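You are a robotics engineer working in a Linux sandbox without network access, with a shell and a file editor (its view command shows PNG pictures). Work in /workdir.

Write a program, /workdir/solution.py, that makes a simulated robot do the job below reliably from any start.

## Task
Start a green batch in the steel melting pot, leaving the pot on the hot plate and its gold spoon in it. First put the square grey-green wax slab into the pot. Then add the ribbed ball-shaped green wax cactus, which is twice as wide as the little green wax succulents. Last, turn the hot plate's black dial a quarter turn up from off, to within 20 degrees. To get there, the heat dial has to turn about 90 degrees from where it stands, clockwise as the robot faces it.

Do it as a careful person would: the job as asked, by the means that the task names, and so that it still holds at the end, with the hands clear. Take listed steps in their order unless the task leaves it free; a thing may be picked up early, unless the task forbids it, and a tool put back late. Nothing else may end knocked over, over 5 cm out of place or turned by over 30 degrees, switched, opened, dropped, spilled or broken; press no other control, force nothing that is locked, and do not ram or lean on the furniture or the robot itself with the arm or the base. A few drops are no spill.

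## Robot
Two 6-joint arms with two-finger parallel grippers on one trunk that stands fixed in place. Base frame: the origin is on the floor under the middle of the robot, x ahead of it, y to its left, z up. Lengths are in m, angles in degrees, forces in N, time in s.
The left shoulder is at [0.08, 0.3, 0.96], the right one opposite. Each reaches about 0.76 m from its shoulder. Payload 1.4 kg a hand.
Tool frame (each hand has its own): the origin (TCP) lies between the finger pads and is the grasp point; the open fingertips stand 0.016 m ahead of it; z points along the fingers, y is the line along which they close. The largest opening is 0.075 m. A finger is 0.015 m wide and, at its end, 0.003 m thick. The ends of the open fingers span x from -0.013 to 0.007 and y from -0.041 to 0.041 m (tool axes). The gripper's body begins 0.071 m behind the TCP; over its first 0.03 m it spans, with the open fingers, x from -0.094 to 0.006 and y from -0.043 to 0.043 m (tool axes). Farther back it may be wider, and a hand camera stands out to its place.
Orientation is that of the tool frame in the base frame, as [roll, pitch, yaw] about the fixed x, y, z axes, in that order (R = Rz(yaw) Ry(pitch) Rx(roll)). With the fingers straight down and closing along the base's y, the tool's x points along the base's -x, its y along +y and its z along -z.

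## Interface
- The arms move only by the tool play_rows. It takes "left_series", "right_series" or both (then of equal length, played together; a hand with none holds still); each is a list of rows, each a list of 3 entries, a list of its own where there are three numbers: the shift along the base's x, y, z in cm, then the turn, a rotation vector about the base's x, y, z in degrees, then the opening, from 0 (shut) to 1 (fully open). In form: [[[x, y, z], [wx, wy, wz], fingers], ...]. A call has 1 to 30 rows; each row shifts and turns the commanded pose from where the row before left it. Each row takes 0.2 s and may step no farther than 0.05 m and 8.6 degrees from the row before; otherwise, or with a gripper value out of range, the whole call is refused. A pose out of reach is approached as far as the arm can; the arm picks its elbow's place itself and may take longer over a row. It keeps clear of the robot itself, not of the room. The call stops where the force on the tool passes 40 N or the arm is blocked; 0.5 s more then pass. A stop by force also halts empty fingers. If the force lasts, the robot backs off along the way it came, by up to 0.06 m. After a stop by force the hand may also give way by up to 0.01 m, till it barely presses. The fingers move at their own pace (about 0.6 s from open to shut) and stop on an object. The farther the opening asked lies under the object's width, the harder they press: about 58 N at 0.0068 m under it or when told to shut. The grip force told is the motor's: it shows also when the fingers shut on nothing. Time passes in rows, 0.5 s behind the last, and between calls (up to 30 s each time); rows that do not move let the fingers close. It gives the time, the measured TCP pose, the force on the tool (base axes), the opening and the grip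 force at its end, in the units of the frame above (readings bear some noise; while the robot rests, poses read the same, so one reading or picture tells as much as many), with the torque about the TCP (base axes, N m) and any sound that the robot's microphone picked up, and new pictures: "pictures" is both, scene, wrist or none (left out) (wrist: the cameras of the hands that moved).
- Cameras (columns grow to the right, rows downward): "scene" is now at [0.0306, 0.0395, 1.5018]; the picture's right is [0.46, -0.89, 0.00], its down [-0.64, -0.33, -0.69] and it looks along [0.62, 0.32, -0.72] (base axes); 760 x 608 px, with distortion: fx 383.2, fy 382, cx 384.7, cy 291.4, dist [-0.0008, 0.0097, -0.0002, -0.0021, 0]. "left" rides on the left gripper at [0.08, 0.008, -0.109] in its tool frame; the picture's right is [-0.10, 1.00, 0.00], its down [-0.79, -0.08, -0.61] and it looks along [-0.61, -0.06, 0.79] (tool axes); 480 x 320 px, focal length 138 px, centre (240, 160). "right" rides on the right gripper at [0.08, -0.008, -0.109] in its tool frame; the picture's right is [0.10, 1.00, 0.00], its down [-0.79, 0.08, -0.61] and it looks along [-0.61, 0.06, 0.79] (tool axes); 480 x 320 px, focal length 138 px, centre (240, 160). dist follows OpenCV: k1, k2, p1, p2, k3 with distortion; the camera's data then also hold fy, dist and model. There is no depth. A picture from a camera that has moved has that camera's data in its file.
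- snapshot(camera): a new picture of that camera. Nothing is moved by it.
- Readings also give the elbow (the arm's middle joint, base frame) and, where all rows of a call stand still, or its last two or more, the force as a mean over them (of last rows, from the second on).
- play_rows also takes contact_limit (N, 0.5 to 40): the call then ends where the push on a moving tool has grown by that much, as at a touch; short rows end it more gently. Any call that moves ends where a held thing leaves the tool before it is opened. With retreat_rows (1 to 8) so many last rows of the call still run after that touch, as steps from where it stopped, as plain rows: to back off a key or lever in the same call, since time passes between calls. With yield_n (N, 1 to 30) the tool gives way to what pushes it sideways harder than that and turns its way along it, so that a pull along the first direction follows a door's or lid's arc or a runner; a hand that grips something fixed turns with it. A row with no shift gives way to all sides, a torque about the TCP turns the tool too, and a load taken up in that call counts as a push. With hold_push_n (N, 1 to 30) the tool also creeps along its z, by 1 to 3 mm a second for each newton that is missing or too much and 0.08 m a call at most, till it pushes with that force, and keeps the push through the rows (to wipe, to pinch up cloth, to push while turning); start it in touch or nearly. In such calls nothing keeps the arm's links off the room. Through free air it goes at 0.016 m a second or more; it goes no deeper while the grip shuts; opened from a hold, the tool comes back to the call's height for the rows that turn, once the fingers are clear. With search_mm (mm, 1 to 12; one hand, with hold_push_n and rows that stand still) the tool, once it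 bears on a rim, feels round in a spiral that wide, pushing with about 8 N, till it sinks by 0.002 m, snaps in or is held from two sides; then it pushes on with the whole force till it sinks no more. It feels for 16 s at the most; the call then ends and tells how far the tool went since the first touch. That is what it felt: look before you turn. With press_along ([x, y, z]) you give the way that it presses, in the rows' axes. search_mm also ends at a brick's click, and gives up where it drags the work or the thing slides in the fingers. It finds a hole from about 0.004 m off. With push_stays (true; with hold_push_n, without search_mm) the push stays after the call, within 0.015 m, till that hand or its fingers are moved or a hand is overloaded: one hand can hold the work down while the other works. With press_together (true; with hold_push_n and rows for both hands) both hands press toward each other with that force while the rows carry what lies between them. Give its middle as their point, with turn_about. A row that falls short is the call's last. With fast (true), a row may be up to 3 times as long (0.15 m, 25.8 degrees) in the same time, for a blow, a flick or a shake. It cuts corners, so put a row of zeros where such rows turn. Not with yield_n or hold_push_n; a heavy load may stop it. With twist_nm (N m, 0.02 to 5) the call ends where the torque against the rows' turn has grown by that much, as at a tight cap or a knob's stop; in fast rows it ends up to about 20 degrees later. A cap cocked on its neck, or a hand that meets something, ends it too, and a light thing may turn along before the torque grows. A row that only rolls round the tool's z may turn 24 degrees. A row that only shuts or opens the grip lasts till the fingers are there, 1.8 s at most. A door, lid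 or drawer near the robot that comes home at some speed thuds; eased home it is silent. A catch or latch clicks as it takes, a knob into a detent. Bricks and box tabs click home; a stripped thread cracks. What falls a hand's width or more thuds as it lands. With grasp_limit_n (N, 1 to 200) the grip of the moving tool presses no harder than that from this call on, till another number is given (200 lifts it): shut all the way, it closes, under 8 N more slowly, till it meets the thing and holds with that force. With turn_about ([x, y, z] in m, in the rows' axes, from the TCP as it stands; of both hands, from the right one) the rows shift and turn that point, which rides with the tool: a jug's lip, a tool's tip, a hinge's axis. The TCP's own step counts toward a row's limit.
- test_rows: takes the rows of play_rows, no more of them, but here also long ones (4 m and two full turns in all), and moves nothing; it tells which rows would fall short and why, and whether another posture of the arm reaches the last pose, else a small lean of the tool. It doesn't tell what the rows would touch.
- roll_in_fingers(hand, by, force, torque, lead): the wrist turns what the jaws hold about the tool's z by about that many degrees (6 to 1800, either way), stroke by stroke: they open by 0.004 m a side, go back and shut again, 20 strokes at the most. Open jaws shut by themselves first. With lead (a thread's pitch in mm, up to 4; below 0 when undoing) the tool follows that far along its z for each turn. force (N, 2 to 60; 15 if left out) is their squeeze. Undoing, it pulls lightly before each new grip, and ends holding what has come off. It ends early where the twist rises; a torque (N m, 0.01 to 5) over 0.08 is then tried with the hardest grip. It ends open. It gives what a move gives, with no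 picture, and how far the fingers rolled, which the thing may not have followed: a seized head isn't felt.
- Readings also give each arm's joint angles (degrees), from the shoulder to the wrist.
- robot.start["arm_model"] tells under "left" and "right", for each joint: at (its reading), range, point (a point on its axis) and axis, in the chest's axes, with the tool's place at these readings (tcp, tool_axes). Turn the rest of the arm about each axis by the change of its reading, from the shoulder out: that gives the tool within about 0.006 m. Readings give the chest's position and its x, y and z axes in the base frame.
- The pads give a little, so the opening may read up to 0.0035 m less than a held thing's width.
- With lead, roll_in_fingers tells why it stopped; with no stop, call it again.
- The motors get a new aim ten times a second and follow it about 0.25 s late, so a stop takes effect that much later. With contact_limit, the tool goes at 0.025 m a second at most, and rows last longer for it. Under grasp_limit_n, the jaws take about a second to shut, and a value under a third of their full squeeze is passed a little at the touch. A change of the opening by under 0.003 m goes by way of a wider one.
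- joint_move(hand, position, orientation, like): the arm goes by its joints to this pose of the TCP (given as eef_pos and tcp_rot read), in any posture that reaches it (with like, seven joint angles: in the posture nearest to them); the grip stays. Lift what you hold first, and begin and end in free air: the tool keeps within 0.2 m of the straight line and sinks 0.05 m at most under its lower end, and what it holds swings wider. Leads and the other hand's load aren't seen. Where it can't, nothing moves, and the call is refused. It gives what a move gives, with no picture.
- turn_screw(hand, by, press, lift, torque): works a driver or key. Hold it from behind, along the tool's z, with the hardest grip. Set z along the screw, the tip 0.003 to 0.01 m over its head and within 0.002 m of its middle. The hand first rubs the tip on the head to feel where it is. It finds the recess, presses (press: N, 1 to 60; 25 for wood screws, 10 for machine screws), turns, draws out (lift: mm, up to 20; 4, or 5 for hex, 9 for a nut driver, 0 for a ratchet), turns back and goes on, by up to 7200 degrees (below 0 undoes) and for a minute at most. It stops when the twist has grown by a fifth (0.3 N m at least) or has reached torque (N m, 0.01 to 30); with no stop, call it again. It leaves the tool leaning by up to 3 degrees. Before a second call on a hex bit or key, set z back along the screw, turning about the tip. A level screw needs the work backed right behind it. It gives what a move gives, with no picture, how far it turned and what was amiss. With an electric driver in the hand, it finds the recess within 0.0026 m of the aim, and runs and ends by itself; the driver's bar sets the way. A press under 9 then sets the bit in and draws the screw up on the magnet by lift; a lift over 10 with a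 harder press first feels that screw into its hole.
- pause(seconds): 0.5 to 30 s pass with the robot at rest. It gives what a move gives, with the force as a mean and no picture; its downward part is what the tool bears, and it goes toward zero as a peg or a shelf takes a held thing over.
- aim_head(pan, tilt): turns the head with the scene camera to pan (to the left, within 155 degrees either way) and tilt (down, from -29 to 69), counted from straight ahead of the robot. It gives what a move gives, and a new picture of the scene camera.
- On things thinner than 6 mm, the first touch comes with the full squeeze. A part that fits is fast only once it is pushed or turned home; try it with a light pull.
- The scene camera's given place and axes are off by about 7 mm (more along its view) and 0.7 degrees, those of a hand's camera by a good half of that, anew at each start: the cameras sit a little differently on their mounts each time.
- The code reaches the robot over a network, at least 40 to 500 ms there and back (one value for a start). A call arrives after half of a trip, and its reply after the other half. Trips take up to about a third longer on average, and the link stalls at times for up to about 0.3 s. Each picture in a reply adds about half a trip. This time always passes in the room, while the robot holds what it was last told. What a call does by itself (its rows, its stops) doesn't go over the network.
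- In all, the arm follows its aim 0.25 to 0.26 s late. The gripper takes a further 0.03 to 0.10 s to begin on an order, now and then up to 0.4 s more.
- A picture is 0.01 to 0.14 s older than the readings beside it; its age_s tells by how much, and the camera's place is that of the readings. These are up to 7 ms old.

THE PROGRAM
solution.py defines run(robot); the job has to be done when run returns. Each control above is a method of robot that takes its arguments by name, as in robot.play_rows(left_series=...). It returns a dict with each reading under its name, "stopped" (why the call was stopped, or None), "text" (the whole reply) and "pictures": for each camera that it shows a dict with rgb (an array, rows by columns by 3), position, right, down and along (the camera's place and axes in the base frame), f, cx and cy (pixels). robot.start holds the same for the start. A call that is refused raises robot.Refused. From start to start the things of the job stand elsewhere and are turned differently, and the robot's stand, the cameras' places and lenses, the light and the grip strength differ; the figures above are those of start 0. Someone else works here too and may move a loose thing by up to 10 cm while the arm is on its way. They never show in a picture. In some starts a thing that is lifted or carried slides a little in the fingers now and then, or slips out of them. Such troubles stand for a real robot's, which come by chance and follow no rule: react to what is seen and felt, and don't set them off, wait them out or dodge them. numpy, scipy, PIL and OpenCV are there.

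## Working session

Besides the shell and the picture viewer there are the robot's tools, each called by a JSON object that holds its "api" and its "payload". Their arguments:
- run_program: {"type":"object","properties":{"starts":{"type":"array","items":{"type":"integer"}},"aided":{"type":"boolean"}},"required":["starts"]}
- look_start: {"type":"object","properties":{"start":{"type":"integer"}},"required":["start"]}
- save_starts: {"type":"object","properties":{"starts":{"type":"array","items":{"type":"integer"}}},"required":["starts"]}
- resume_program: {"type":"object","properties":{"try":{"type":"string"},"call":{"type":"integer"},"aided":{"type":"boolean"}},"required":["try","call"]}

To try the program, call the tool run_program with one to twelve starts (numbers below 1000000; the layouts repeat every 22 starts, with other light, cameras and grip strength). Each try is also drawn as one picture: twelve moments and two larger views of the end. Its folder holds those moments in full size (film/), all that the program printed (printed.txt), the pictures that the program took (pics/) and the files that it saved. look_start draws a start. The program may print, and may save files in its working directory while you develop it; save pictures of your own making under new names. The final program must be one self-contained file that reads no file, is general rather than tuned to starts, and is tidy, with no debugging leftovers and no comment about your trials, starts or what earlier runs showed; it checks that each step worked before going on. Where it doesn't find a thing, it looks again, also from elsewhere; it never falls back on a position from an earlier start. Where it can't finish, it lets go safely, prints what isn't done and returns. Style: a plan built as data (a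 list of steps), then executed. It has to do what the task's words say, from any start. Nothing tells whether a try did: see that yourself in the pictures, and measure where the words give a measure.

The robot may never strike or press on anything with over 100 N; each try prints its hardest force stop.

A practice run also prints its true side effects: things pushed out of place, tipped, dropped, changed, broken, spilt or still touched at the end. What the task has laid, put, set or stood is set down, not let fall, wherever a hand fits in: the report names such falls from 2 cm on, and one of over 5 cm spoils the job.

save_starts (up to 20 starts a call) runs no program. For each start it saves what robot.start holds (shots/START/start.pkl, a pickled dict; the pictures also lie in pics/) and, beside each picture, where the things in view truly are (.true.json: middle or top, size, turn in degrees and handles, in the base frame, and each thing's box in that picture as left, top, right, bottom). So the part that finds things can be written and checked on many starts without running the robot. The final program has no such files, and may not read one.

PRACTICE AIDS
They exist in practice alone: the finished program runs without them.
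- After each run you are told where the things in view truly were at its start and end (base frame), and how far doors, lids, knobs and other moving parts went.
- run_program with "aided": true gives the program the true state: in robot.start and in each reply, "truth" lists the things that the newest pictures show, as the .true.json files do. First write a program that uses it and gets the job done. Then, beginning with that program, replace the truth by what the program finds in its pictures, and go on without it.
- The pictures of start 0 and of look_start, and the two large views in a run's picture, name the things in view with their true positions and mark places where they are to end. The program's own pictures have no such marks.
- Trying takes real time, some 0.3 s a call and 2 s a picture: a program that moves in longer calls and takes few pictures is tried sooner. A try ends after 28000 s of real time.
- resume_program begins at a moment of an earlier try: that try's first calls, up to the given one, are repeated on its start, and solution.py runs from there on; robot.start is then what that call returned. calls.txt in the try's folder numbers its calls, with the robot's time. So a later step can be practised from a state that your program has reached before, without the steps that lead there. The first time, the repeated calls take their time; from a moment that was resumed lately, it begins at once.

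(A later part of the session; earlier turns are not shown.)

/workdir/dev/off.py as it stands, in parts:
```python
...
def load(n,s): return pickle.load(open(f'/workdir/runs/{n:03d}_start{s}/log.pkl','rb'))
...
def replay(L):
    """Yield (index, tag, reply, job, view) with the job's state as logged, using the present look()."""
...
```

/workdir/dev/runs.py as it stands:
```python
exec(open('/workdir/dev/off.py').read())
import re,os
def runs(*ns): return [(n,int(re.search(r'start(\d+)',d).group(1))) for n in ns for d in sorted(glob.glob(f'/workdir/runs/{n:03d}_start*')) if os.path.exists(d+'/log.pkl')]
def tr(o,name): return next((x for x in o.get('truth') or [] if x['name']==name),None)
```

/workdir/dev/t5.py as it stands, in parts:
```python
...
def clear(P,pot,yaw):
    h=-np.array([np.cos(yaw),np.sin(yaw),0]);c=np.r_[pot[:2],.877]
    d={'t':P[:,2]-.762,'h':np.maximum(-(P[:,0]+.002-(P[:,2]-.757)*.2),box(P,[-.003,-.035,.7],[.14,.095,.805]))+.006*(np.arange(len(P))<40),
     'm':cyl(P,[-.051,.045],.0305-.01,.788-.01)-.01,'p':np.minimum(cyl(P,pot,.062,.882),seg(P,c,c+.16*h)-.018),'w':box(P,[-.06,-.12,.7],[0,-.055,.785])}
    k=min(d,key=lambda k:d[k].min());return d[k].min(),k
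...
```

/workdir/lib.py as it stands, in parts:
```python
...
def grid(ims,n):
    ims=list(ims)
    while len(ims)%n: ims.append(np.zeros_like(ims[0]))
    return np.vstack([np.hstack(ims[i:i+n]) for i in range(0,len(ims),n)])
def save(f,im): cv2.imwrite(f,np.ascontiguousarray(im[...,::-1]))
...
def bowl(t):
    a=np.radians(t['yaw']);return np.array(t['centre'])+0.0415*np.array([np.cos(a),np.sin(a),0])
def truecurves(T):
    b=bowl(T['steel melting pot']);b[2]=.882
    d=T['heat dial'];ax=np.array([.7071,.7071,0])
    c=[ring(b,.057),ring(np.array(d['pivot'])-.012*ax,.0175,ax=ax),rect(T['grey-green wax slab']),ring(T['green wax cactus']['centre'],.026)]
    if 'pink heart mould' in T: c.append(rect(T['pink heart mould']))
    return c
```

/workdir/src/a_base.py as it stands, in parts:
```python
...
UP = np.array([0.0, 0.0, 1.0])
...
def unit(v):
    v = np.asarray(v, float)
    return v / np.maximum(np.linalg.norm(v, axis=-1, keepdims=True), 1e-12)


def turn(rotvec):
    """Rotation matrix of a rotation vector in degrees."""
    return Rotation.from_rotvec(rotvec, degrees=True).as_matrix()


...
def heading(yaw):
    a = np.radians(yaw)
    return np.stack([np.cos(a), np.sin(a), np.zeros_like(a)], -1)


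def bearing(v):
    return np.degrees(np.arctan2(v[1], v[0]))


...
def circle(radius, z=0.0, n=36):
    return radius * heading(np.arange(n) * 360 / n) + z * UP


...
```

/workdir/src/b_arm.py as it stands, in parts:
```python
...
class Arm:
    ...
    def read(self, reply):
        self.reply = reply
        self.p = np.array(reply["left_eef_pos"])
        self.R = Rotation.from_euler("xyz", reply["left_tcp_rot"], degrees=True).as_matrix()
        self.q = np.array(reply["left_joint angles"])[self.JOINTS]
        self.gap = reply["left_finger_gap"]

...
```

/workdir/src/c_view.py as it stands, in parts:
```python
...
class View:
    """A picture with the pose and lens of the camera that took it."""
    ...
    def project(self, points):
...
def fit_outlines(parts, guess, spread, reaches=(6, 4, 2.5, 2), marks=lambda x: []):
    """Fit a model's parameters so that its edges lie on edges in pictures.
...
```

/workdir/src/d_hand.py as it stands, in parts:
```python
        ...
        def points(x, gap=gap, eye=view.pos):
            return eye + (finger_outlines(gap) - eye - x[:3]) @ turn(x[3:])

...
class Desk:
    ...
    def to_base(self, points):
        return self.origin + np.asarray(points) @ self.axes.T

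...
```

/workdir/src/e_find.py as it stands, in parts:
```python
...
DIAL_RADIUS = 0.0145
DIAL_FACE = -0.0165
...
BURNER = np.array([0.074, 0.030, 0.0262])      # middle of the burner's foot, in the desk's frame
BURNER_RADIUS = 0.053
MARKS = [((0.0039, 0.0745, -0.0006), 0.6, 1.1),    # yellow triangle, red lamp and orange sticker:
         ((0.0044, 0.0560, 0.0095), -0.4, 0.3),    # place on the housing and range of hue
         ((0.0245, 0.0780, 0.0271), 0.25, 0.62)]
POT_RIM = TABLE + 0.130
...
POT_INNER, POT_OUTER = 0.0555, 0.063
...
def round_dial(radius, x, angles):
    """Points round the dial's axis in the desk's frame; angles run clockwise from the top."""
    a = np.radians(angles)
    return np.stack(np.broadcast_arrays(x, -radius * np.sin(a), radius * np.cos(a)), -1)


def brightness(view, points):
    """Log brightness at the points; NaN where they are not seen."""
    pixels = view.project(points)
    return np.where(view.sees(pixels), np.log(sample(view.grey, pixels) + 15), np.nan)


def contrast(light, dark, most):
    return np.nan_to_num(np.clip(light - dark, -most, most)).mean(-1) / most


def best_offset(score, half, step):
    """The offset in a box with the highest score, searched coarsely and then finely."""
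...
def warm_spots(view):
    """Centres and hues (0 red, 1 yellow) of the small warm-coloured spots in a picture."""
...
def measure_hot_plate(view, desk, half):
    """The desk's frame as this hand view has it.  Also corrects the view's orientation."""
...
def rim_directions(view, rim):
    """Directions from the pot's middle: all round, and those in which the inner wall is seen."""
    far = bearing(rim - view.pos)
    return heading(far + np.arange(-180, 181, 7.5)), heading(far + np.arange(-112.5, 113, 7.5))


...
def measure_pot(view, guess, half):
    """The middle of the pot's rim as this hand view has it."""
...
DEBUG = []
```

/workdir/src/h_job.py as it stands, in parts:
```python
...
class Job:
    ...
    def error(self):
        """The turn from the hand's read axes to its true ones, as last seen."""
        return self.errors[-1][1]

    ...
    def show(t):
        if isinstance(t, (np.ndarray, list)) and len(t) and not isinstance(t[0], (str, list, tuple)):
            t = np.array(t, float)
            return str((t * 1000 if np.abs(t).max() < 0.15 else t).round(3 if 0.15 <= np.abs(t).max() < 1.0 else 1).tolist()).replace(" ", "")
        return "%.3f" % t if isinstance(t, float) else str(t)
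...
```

View /tmp/a.png

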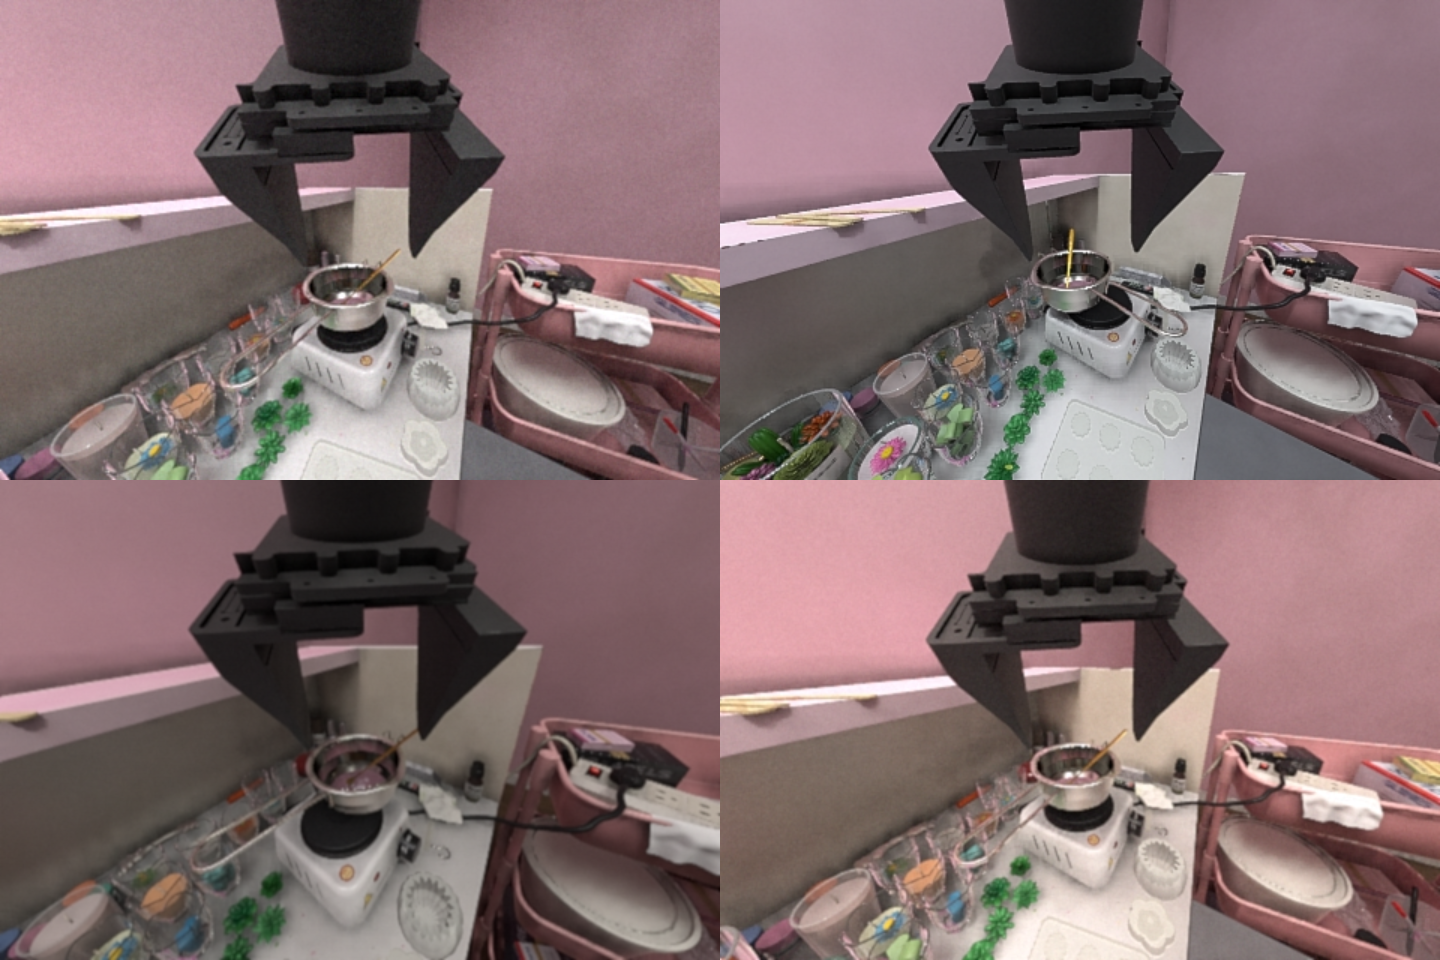

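```bash
cd /workdir; cat > /tmp/t.py <<'E'
exec(open('/workdir/dev/runs.py').read())
L=load(17,100);ims=[]
for i,t,o,J,v in replay(L):
    if i in (11,12,13,25):
        rim=L[i+1][1]['state']['pot'][0];a,w=rim_directions(v,rim)
        ims.append(show(v,[rim+POT_INNER*w-.002*UP,rim+POT_OUTER*a-.001*UP],half=100,k=2,txt=f'{i} {t}'))
    if i in (30,31,32,36):
        DEBUG.clear();d=measure_hot_plate(v,J.desk,0.016) or J.desk
        ring=np.arange(0,360,15.)
        ims.append(show(v,[d.to_base(round_dial(DIAL_RADIUS,DIAL_FACE,ring)),d.to_base(BURNER+BURNER_RADIUS*heading(np.arange(100,241,10.))),d.to_base([m[0] for m in MARKS])],c=d.to_base([0,.03,0]),half=100,k=2,txt=f'{i} {t} {DEBUG}'))
        w=warm_spots(v);print(i,[(v.project(d.to_base(m[0]))).round().tolist() for m in MARKS],w[np.linalg.norm(w[:,:2]-v.project(d.to_base(MARKS[0][0])),axis=1)<60].round(2).tolist())
save('/tmp/a.png',grid(ims,4))
E
python /tmp/t.py
```

```text
30 [[284.0, 66.0], [274.0, 78.0], [292.0, 87.0]] [[284.0, 66.11, 0.72], [273.94, 77.85, 0.02], [292.36, 87.41, 0.41], [319.4, 102.78, 0.31]]
31 [[409.0, -162.0], [345.0, -26.0], [490.0, -58.0]] []
32 [[283.0, 3.0], [274.0, 52.0], [339.0, 38.0]] [[274.52, 52.65, -0.0]]
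36 [[291.0, 17.0], [278.0, 68.0], [349.0, 62.0]] [[277.61, 68.16, 0.16]]
```

View /tmp/a.png

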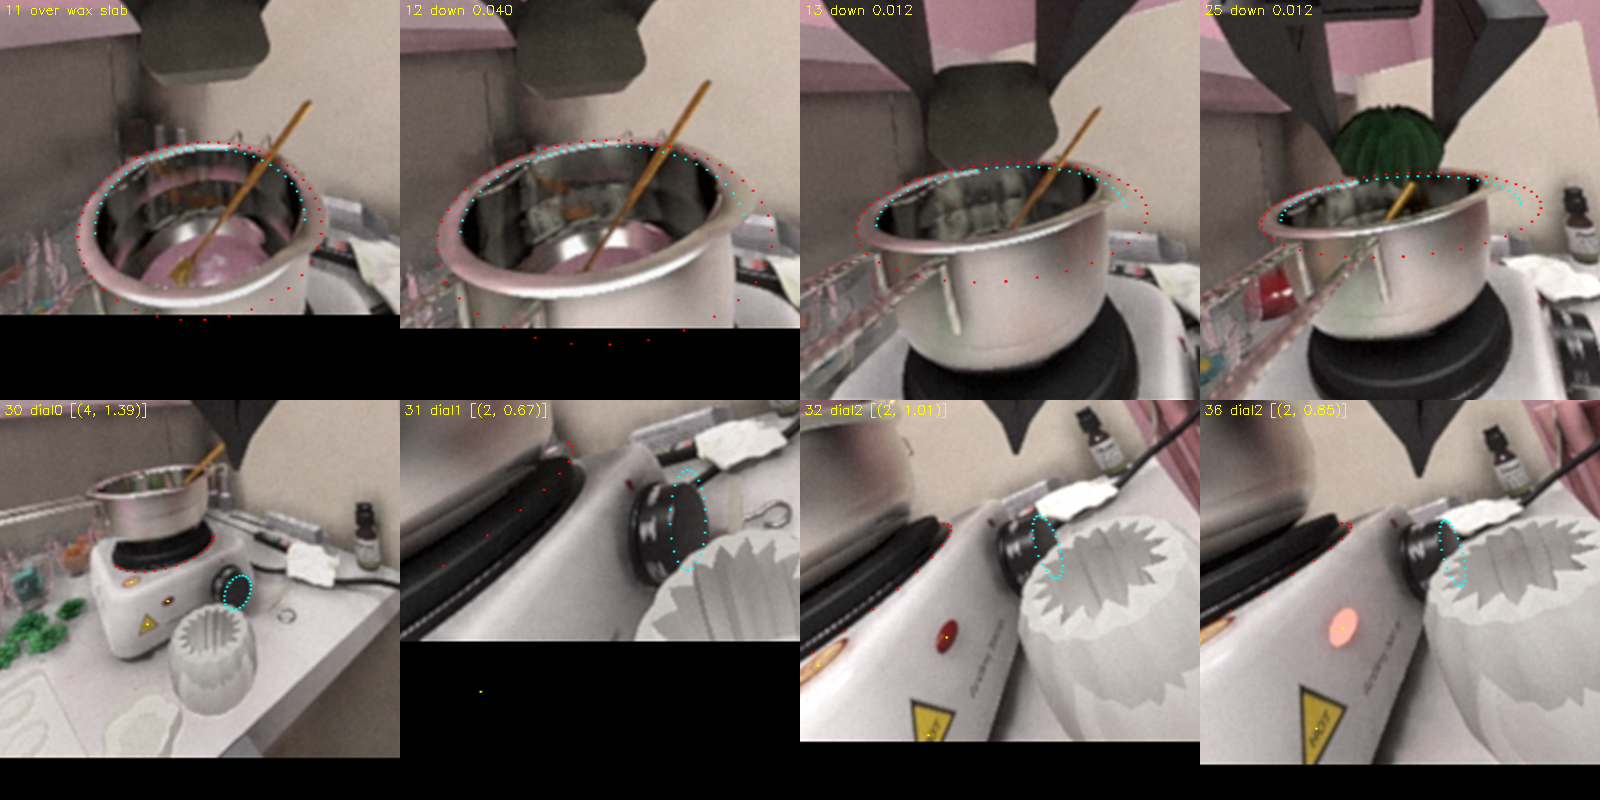

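```bash
cd /workdir; grep -n "def bowl" -A6 lib.py; cat > dev/potset.py <<'E'
exec(open('/workdir/dev/runs.py').read())
# cache of levelled pot views with the true rim in the view's frame (via the held wax)
N={'wax slab':'grey-green wax slab','wax cactus':'green wax cactus'}
def true_rim(p): return np.r_[(np.array(p['centre'])+0.0555*heading(p['yaw']))[:2],POT_RIM]
if __name__=='__main__':
    S=[]
    for n,s in runs(*map(int,sys.argv[1:])):
        L=load(n,s)
        for i,t,o,J,v in replay(L):
            if not t.startswith(('handle','empty','over','down 0','check')): continue
            p=tr(o,'steel melting pot');ref=None
            if J.wax and p and tr(o,N[J.wax.name]):
                R=v.error@J.arm.R;c=v.tcp+R@(J.held.p+J.held.R[:,2]*J.wax.height/2)
                ref=c+np.r_[bowl(p)[:2],POT_RIM]-tr(o,N[J.wax.name])['centre']
            v.rgb=v.rgb.astype(np.uint8);v.grey=None
            S.append((n,s,i,t,v.__dict__,J.pot.rim,ref))
    pickle.dump(S,open('/tmp/potset.pkl','wb'));print(len(S))
E
python - <<'E'
import sys;sys.path.insert(0,'/workdir');import inspect,lib;print(inspect.getsource(lib.bowl))
E
python dev/potset.py 13 14 16 17
```

```text
45:def bowl(t):
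46-    a=np.radians(t['yaw']);return np.array(t['centre'])+0.0415*np.array([np.cos(a),np.sin(a),0])
47-def truecurves(T):
48-    b=bowl(T['steel melting pot']);b[2]=.882
49-    d=T['heat dial'];ax=np.array([.7071,.7071,0])
50-    c=[ring(b,.057),ring(np.array(d['pivot'])-.012*ax,.0175,ax=ax),rect(T['grey-green wax slab']),ring(T['green wax cactus']['centre'],.026)]
51-    if 'pink heart mould' in T: c.append(rect(T['pink heart mould']))
def bowl(t):
    a=np.radians(t['yaw']);return np.array(t['centre'])+0.0415*np.array([np.cos(a),np.sin(a),0])

130
```

```bash
cd /workdir; cat > dev/poteval.py <<'E'
exec(open('/workdir/dev/runs.py').read())
S=pickle.load(open('/tmp/potset.pkl','rb'))
def mk(d):
    v=View.__new__(View);v.__dict__.update(d);v.rgb=v.rgb.astype(np.float32);v.grey=v.rgb.mean(2);return v
def evaluate(fn,noise=0.005,pics=0):
    rng=np.random.default_rng(0);E={};bad=[];last=None
    for n,s,i,t,d,guess,ref in S:
        v=mk(d);half=0.03 if not t.startswith('down') else 0.015 if '0.04' in t else 0
        if t.startswith('down') and last is not None: guess=last+rng.normal(0,noise*(1 if half else .5),3)
        DEBUG.clear();rim=fn(v,guess,half);last=rim if rim is not None else last
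        key=t.split(' wax')[0]
        if rim is None: print('none',n,s,i,t,DEBUG);bad.append((99,n,s,i,t,v,guess,list(DEBUG)));continue
        e=(rim-ref)*1e3 if ref is not None else np.full(3,np.nan)
        if np.linalg.norm(e)>40: continue
        E.setdefault(key,[]).append(np.r_[e,DEBUG[-1][0]]);bad.append((np.nan_to_num(np.linalg.norm(e)),n,s,i,t,v,rim,list(DEBUG)))
    for k,e in E.items():
        e=np.array(e);print(k.ljust(11),len(e),'agree min %.2f mean %.2f'%(e[:,3].min(),e[:,3].mean()),*(['mean',e[:,:3].mean(0).round(1),'sd',e[:,:3].std(0).round(1),'max',np.abs(e[:,:3]).max(0).round(1)] if np.isfinite(e[0,0]) else []))
    if pics:
        ims=[]
        for e,n,s,i,t,v,rim,dbg in sorted(bad,key=lambda b:-b[0])[:pics]:
            ims.append(show(v,[rim+circle(POT_INNER,-.002,48),rim+circle(POT_OUTER,-.001,48)],half=90,k=2.2,txt=f'{n} {s} {i} {t} {e:.0f} {dbg[-1][0]}'))
        save('/tmp/a.png',grid(ims,4))
E
cat > /tmp/t.py <<'E'
exec(open('/workdir/dev/poteval.py').read())
evaluate(measure_pot)
# mean radial brightness profile of the rim, near side and far side, on the well-fitted 'over' views
rs=np.arange(.048,.0701,.001);acc={k:[] for k in ('far','side','near')}
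for n,s,i,t,d,guess,ref in S:
    if not t.startswith(('handle','over')): continue
    v=mk(d);rim=measure_pot(v,guess,.03)
    if rim is None or DEBUG[-1][0]<.72: continue
    far=bearing(rim-v.pos)
    for k,an in (('far',np.arange(-30,31,5.)),('side',np.r_[80:101:5,-100:-79:5]),('near',np.arange(150,211,5.))):
        acc[k].append(np.nanmean(brightness(v,rim+rs[:,None,None]*heading(far+an)),1))
print((rs*1e3).round())
for k in acc: a=np.array(acc[k]);print(k,(np.nanmean(a-np.nanmax(a,1)[:,None],0)).round(2))
E
python /tmp/t.py 2>&1 | grep -v Warn
```

```text
none 13 4 27 over wax cactus [0.4]
none 14 17 15 check wax slab [0.33]
none 14 17 21 over wax cactus [0.21]
handle      16 agree min 0.61 mean 0.76
over        27 agree min 0.59 mean 0.75 mean [-4.8  0.6 -0.2] sd [2.8 1.7 1.4] max [14.2  4.1  3.3]
down 0.040  28 agree min 0.47 mean 0.73 mean [-5.   0.5 -0.4] sd [5.9 1.6 1. ] max [31.   4.6  2.2]
down 0.012  28 agree min 0.36 mean 0.68 mean [-2.3  0.5 -1. ] sd [7.7 1.6 0.8] max [32.9  4.4  2.2]
check       27 agree min 0.62 mean 0.76
empty       1 agree min 0.58 mean 0.58
[48. 49. 50. 51. 52. 53. 54. 55. 56. 57. 58. 59. 60. 61. 62. 63. 64. 65. 66. 67. 68. 69. 70.]
far [-0.73 -0.59 -0.43 -0.29 -0.17 -0.09 -0.03 -0.01 -0.02 -0.06 -0.13 -0.21 -0.28 -0.34 -0.41 -0.46 -0.51 -0.55 -0.59 -0.61 -0.63 -0.64 -0.64]
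side [-0.98 -1.09 -1.19 -1.26 -1.22 -0.99 -0.65 -0.35 -0.16 -0.08 -0.04 -0.03 -0.01 -0.01 -0.04 -0.11 -0.2  -0.26 -0.3  -0.32 -0.33 -0.32 -0.31]
near [-0.57 -0.57 -0.58 -0.58 -0.58 -0.58 -0.59 -0.57 -0.49 -0.4  -0.46 -0.43 -0.35 -0.17 -0.01 -0.07 -0.35 -0.47 -0.49 -0.49 -0.49 -0.53 -0.54]
```

```bash
cd /workdir; cat > /tmp/t.py <<'E'
exec(open('/workdir/dev/poteval.py').read())
def make(Rc,a,b,outer_span,w_out,tiltsp=0.4):
    def contours(view,rim):
        angles=np.arange(-180,181,7.5);out=heading(bearing(rim-view.pos)+angles);mid=Rc*out-b*UP
        n=unit(np.cross(np.cross(UP,out),rim+mid-view.pos));nr,nz=(n*out).sum(1)[:,None],n[:,2:]
        off=(a*a*nr*out+b*b*nz*UP)/np.hypot(a*nr,b*nz);off*=np.sign(nr[24]);n=n*np.sign(nr[24])
        return mid-off,mid+off,n,np.abs(angles)<=outer_span
    def spot(view,guess,half,step):
        inner,outer,n,far=contours(view,guess)
        def score(offsets):
            def edge(points,n,most): return contrast(*[brightness(view,guess+offsets[:,None]+points+k*n) for k in (.002,-.0025)],most)
            return (1-w_out)*edge(inner,n,.5)+w_out*edge(outer[far],-n[far],.3)
        offset,best=best_offset(score,half,step);DEBUG.append(round(float(best),2))
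        return guess+offset if best>.3 else None
    def measure(view,guess,half):
        centre=spot(view,guess,(half or .009,)*3,.003)
        if centre is None: return None
        inner,outer,n,far=contours(view,centre)
        def arc(points):
            chain=np.c_[np.arange(len(points)-1),np.arange(1,len(points))]
            return view,view.grey,lambda x:centre+x[:3]+points@turn([x[3],x[4],0]).T,chain
        fit=fit_outlines([arc(inner),arc(outer[far][::-1])],np.zeros(5),[.004]*3+[tiltsp]*2,(3,2,2))
        DEBUG.append((round(fit.agreement,2),0))
        return centre+fit.x[:3] if fit.agreement>.35 else None
    return measure
if __name__=='__main__':
    import sys
    for p in eval(sys.argv[1]):
        print(p);evaluate(make(*p),pics=8)
E
(python /tmp/t.py "[(.0592,.0042,.0015,120,.25)]" > /tmp/o1 2>&1 & python /tmp/t.py "[(.0592,.0042,.0025,120,.25)]" >/tmp/o2 2>&1; wait); cat /tmp/o1 /tmp/o2
```

```text
(0.0592, 0.0042, 0.0015, 120, 0.25)
none 14 17 21 over wax cactus [0.19]
handle      16 agree min 0.69 mean 0.80
over        27 agree min 0.53 mean 0.62 mean [-10.2   0.9   1.9] sd [2.9 1.8 2.5] max [17.5  3.8  5.8]
down 0.040  28 agree min 0.50 mean 0.65 mean [-6.   0.8 -0.3] sd [3.9 2.  3.1] max [12.1  5.4 11.4]
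down 0.012  28 agree min 0.38 mean 0.67 mean [-5.9  0.7 -0.6] sd [5.  2.5 2.6] max [14.8  6.1 12.2]
check       28 agree min 0.39 mean 0.66
empty       1 agree min 0.65 mean 0.65
Traceback (most recent call last):
  File "/tmp/t.py", line 29, in <module>
    print(p);evaluate(make(*p),pics=8)
             ~~~~~~~~^^^^^^^^^^^^^^^^^
  File "<string>", line 21, in evaluate
TypeError: 'float' object is not subscriptable
(0.0592, 0.0042, 0.0025, 120, 0.25)
none 13 4 27 over wax cactus [0.36, (0.25, 0)]
none 14 17 21 over wax cactus [0.19]
handle      16 agree min 0.65 mean 0.78
over        27 agree min 0.47 mean 0.62 mean [-9.8  1.   2.9] sd [3.5 1.8 2.5] max [15.8  3.9  7.4]
down 0.040  28 agree min 0.44 mean 0.60 mean [-6.6  0.8  0.7] sd [4.5 2.1 3.3] max [13.1  6.2 10.7]
down 0.012  28 agree min 0.44 mean 0.66 mean [-5.2  0.8 -0.1] sd [6.2 2.1 3.2] max [13.6  5.3 11.2]
check       28 agree min 0.38 mean 0.66
empty       1 agree min 0.69 mean 0.69
Traceback (most recent call last):
  File "/tmp/t.py", line 29, in <module>
    print(p);evaluate(make(*p),pics=8)
             ~~~~~~~~^^^^^^^^^^^^^^^^^
  File "<string>", line 21, in evaluate
TypeError: 'float' object is not subscriptable
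```

View /tmp/a.png

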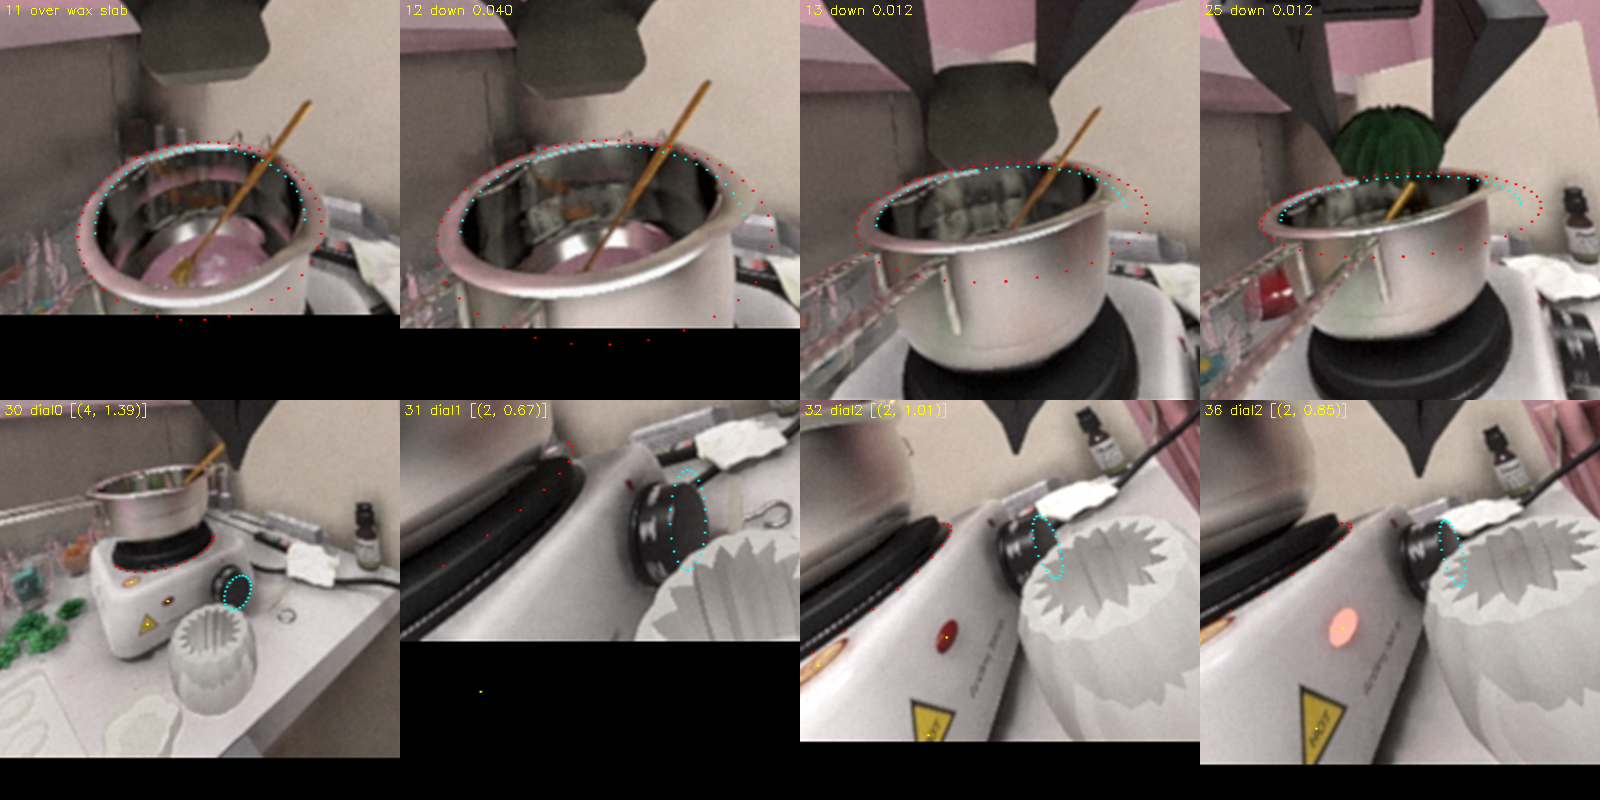

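```bash
cd /workdir; wc -l src/*.py; cat src/a_base.py src/b_arm.py
```

```text
   70 src/a_base.py
  146 src/b_arm.py
  171 src/c_view.py
   74 src/d_hand.py
  229 src/e_find.py
  141 src/f_wax.py
  114 src/g_release.py
  397 src/h_job.py
 1342 total
"""Start a green wax batch: slab into the pot, cactus into the pot, heat dial a quarter turn up.

The left arm does the job.  The head camera gives a first map of the desk; the hand camera
then measures each thing again, relative to the fingers, right before it is touched.
Lengths are in metres and angles in degrees.
"""
from collections import namedtuple
from itertools import combinations

import cv2
import numpy as np
from scipy import ndimage
from scipy.optimize import least_squares, minimize
from scipy.spatial.transform import Rotation

UP = np.array([0.0, 0.0, 1.0])


class Failed(Exception):
    """A step could not be completed."""


class Interrupted(Failed):
    """A move ended early, or the fingers lost what they held.  Worth another try."""


# ---------------------------------------------------------------- geometry

def unit(v):
    v = np.asarray(v, float)
    return v / np.maximum(np.linalg.norm(v, axis=-1, keepdims=True), 1e-12)


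def turn(rotvec):
    """Rotation matrix of a rotation vector in degrees."""
    return Rotation.from_rotvec(rotvec, degrees=True).as_matrix()


def rotvec(matrix):
    return Rotation.from_matrix(matrix).as_rotvec(degrees=True)


def heading(yaw):
    a = np.radians(yaw)
    return np.stack([np.cos(a), np.sin(a), np.zeros_like(a)], -1)


def bearing(v):
    return np.degrees(np.arctan2(v[1], v[0]))


def wrap(angle, period=360):
    return (angle + period / 2) % period - period / 2


def tool_axes(azimuth, tilt, roll=0):
    """Fingers tilted from straight down toward an azimuth, with the hand camera trailing."""
    return turn([0, 0, azimuth]) @ turn([0, -tilt, 0]) @ np.diag([-1.0, 1, -1]) @ turn([0, 0, roll])


def circle(radius, z=0.0, n=36):
    return radius * heading(np.arange(n) * 360 / n) + z * UP


def lattice(half, step):
    """Offsets that fill a box with these half sizes."""
    axes = [step * np.arange(-int(h / step), int(h / step) + 1) for h in half]
    return np.stack(np.meshgrid(*axes), -1).reshape(-1, len(half))


# ---------------------------------------------------------------- the arm

class Arm:
    """Kinematics and motion of the left arm, with its joint friction allowed for."""

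    JOINTS = [0, 1, 3, 4, 5, 6]
    FRICTION = np.array([0.17, 0.65, 0.55, 0.33, 0.33, 0.3])   # how far each joint stops short
    MIN_ELBOW = 35   # any straighter, the arm shakes
    MAX_GAP = 0.075

    def __init__(self, robot):
        self.robot = robot
        model, chest = robot.start["arm_model"]["left"], np.array(robot.start["chest position"])
        self.zero = np.array(model["at"])[self.JOINTS]
        self.limits = np.array(model["range"])[self.JOINTS] + [2.0, -2.0]
        self.limits[2, 0] = self.MIN_ELBOW
        self.points = np.array(model["point"])[self.JOINTS] + chest
        self.axes = unit(np.array(model["axis"])[self.JOINTS])
        self.zero_tcp = np.array(model["tcp"]) + chest
        self.read(robot.start)
        self.zero_axes = self.R
        self.grip = 1.0
        self.rebase()

    def read(self, reply):
        self.reply = reply
        self.p = np.array(reply["left_eef_pos"])
        self.R = Rotation.from_euler("xyz", reply["left_tcp_rot"], degrees=True).as_matrix()
        self.q = np.array(reply["left_joint angles"])[self.JOINTS]
        self.gap = reply["left_finger_gap"]

    def rebase(self):
        """Take the measured pose as the commanded one."""
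        self.goal, self.command = self.q, (self.p, self.R)
        self.lead, self.trim = np.zeros(6), np.zeros(6)

    def forward(self, q):
        """TCP, tool axes, and each joint's point and axis."""
        R, t, points, axes = np.eye(3), np.zeros(3), [], []
        for point, axis, angle in zip(self.points, self.axes, np.radians(q - self.zero)):
            points.append(R @ point + t)
            axes.append(R @ axis)
            R = R @ cv2.Rodrigues(axis * angle)[0]
            t = points[-1] - R @ point
        return R @ self.zero_tcp + t, R @ self.zero_axes, np.array(points), np.array(axes)

    def inverse(self, p, R, seed=None):
        """The joint angles that come nearest to a pose, and by how much they miss it."""
        q = np.array(self.zero if seed is None else seed, float)
        for _ in range(30):
            t, Q, points, axes = self.forward(q)
            miss = np.r_[p - t, 0.2 * cv2.Rodrigues(R @ Q.T)[0].ravel()]
            J = np.vstack([np.cross(axes, t - points).T, 0.2 * axes.T])
            step = np.degrees(np.linalg.solve(J.T @ J + 1e-4 * np.eye(6), J.T @ miss))
            new = np.clip(q + step / max(1, np.abs(step).max() / 20), *self.limits.T)
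            if np.abs(new - q).max() < 0.005:
                break
            q = new
        return q, np.linalg.norm(miss)

    def reaches(self, p, R, spare=0):
        """Does the arm reach this pose, with so many degrees of its elbow to spare?"""
        q, miss = self.inverse(p, R)
        return miss < 5e-4 and q[2] >= self.MIN_ELBOW + spare

    def leaned(self, p, R):
        """The axes R, leaned outward just as far as the arm needs to reach p."""
        across = np.cross(unit((p - self.points[0]) * [1, 1, 0]), UP)
        for lean in range(0, 60, 2):
            if self.reaches(p, turn(lean * across) @ R):
                return turn(lean * across) @ R
        raise Failed("a place is out of reach")

    def line(self, p, R, speed):
        """Joint angles, one set a row, along a straight line of the tool."""
        p0, R0 = self.forward(self.goal)[:2]
        spin = rotvec(R @ R0.T)
        rows = int(np.ceil(max(np.linalg.norm(p - p0) / (0.2 * speed), np.linalg.norm(spin) / 5, 1)))
        path = [self.goal]
        for s in np.arange(1, rows + 1) / rows:
            path.append(self.inverse(p0 + s * (p - p0), turn(s * spin) @ R0, path[-1])[0])
        return path[1:]

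    def swing(self, p, R, speed):
        """Joint angles, one set a row, along a straight line of the joints."""
        end, miss = self.inverse(p, R, self.goal)
        if miss > 0.003:
            raise Failed("a pose is out of reach")
        length = np.linalg.norm(p - self.forward(self.goal)[0])
        rows = int(np.ceil(max(length / (0.2 * speed), np.abs(end - self.goal).max() / 4, 1)))
        return list(np.linspace(self.goal, end, rows + 1)[1:])

    def rows_to(self, q):
        """The rows that take the command to joint angles q, leading each joint by its friction."""
        self.lead = np.clip(self.lead + 8 * (q - self.goal), -self.FRICTION, self.FRICTION)
        self.trim = self.trim * np.exp(-np.linalg.norm(q - self.goal) / 20)
        self.goal = q
        p, R = self.forward(q + self.lead + self.trim)[:2]
        shift, spin = p - self.command[0], rotvec(R @ self.command[1].T)
        self.command = p, R
        n = int(np.ceil(max(np.linalg.norm(shift) / 0.048, np.linalg.norm(spin) / 8.4, 1)))
        return [[(100 * shift / n).tolist(), (spin / n).tolist(), self.grip]] * n

    def play(self, path, rest=1, **options):
        """Run a joint path.  False if the call was stopped on the way."""
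        rows = [row for q in path for row in self.rows_to(q)]
        rows += [[[0, 0, 0], [0, 0, 0], self.grip]] * rest
        for first in range(0, len(rows), 30):
            self.read(self.robot.play_rows(left_series=rows[first:first + 30], pictures="none", **options))
            if first + 30 >= len(rows) or self.reply["stopped"]:
                PLAYS.append(dict(n=len(path), rest=rest, goal=self.goal, lead=self.lead, trim=self.trim, q=self.q, p=self.p, R=self.R, cmd=self.command, log=len(LOG), t=self.reply["time_s"], f=self.reply["left_ft_force"], stopped=self.reply["stopped"]))
            if self.reply["stopped"]:
                self.rebase()
                return False
        return True

    def settle(self):
        """Trim the command until the tool reads where it was sent."""
        p, R, points, axes = self.forward(self.goal)
        J = np.vstack([np.cross(axes, p - points).T, 0.1 * axes.T])
        for _ in range(3):
            if np.linalg.norm(p - self.p) < 0.003:
                break
            miss = np.r_[p - self.p, 0.1 * np.radians(rotvec(R @ self.R.T))]
            short = np.degrees(np.linalg.solve(J.T @ J + 0.08 ** 2 * np.eye(6), J.T @ miss))
            self.lead = np.clip(self.lead + 1.3 * short, -self.FRICTION, self.FRICTION)
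            self.trim = self.trim + 0.7 * short
            self.trim /= max(1, np.abs(self.trim).max() / 1.2)
            self.play([self.goal])

    def move(self, p, R, speed=0.15, straight=False, exact=False, **options):
        done = self.play((self.line if straight else self.swing)(np.array(p, float), R, speed), **options)
        if done and exact:
            self.settle()
        return done

    def relax(self):
        """Drop the lead, which the jolt of a grip would turn into a step."""
        self.lead = np.zeros(6)
        self.play([self.goal], rest=0)

    def set_gap(self, gap, **options):
        self.grip = float(np.clip(gap / self.MAX_GAP, 0, 1))
        return self.play([], rest=2, **options)
```

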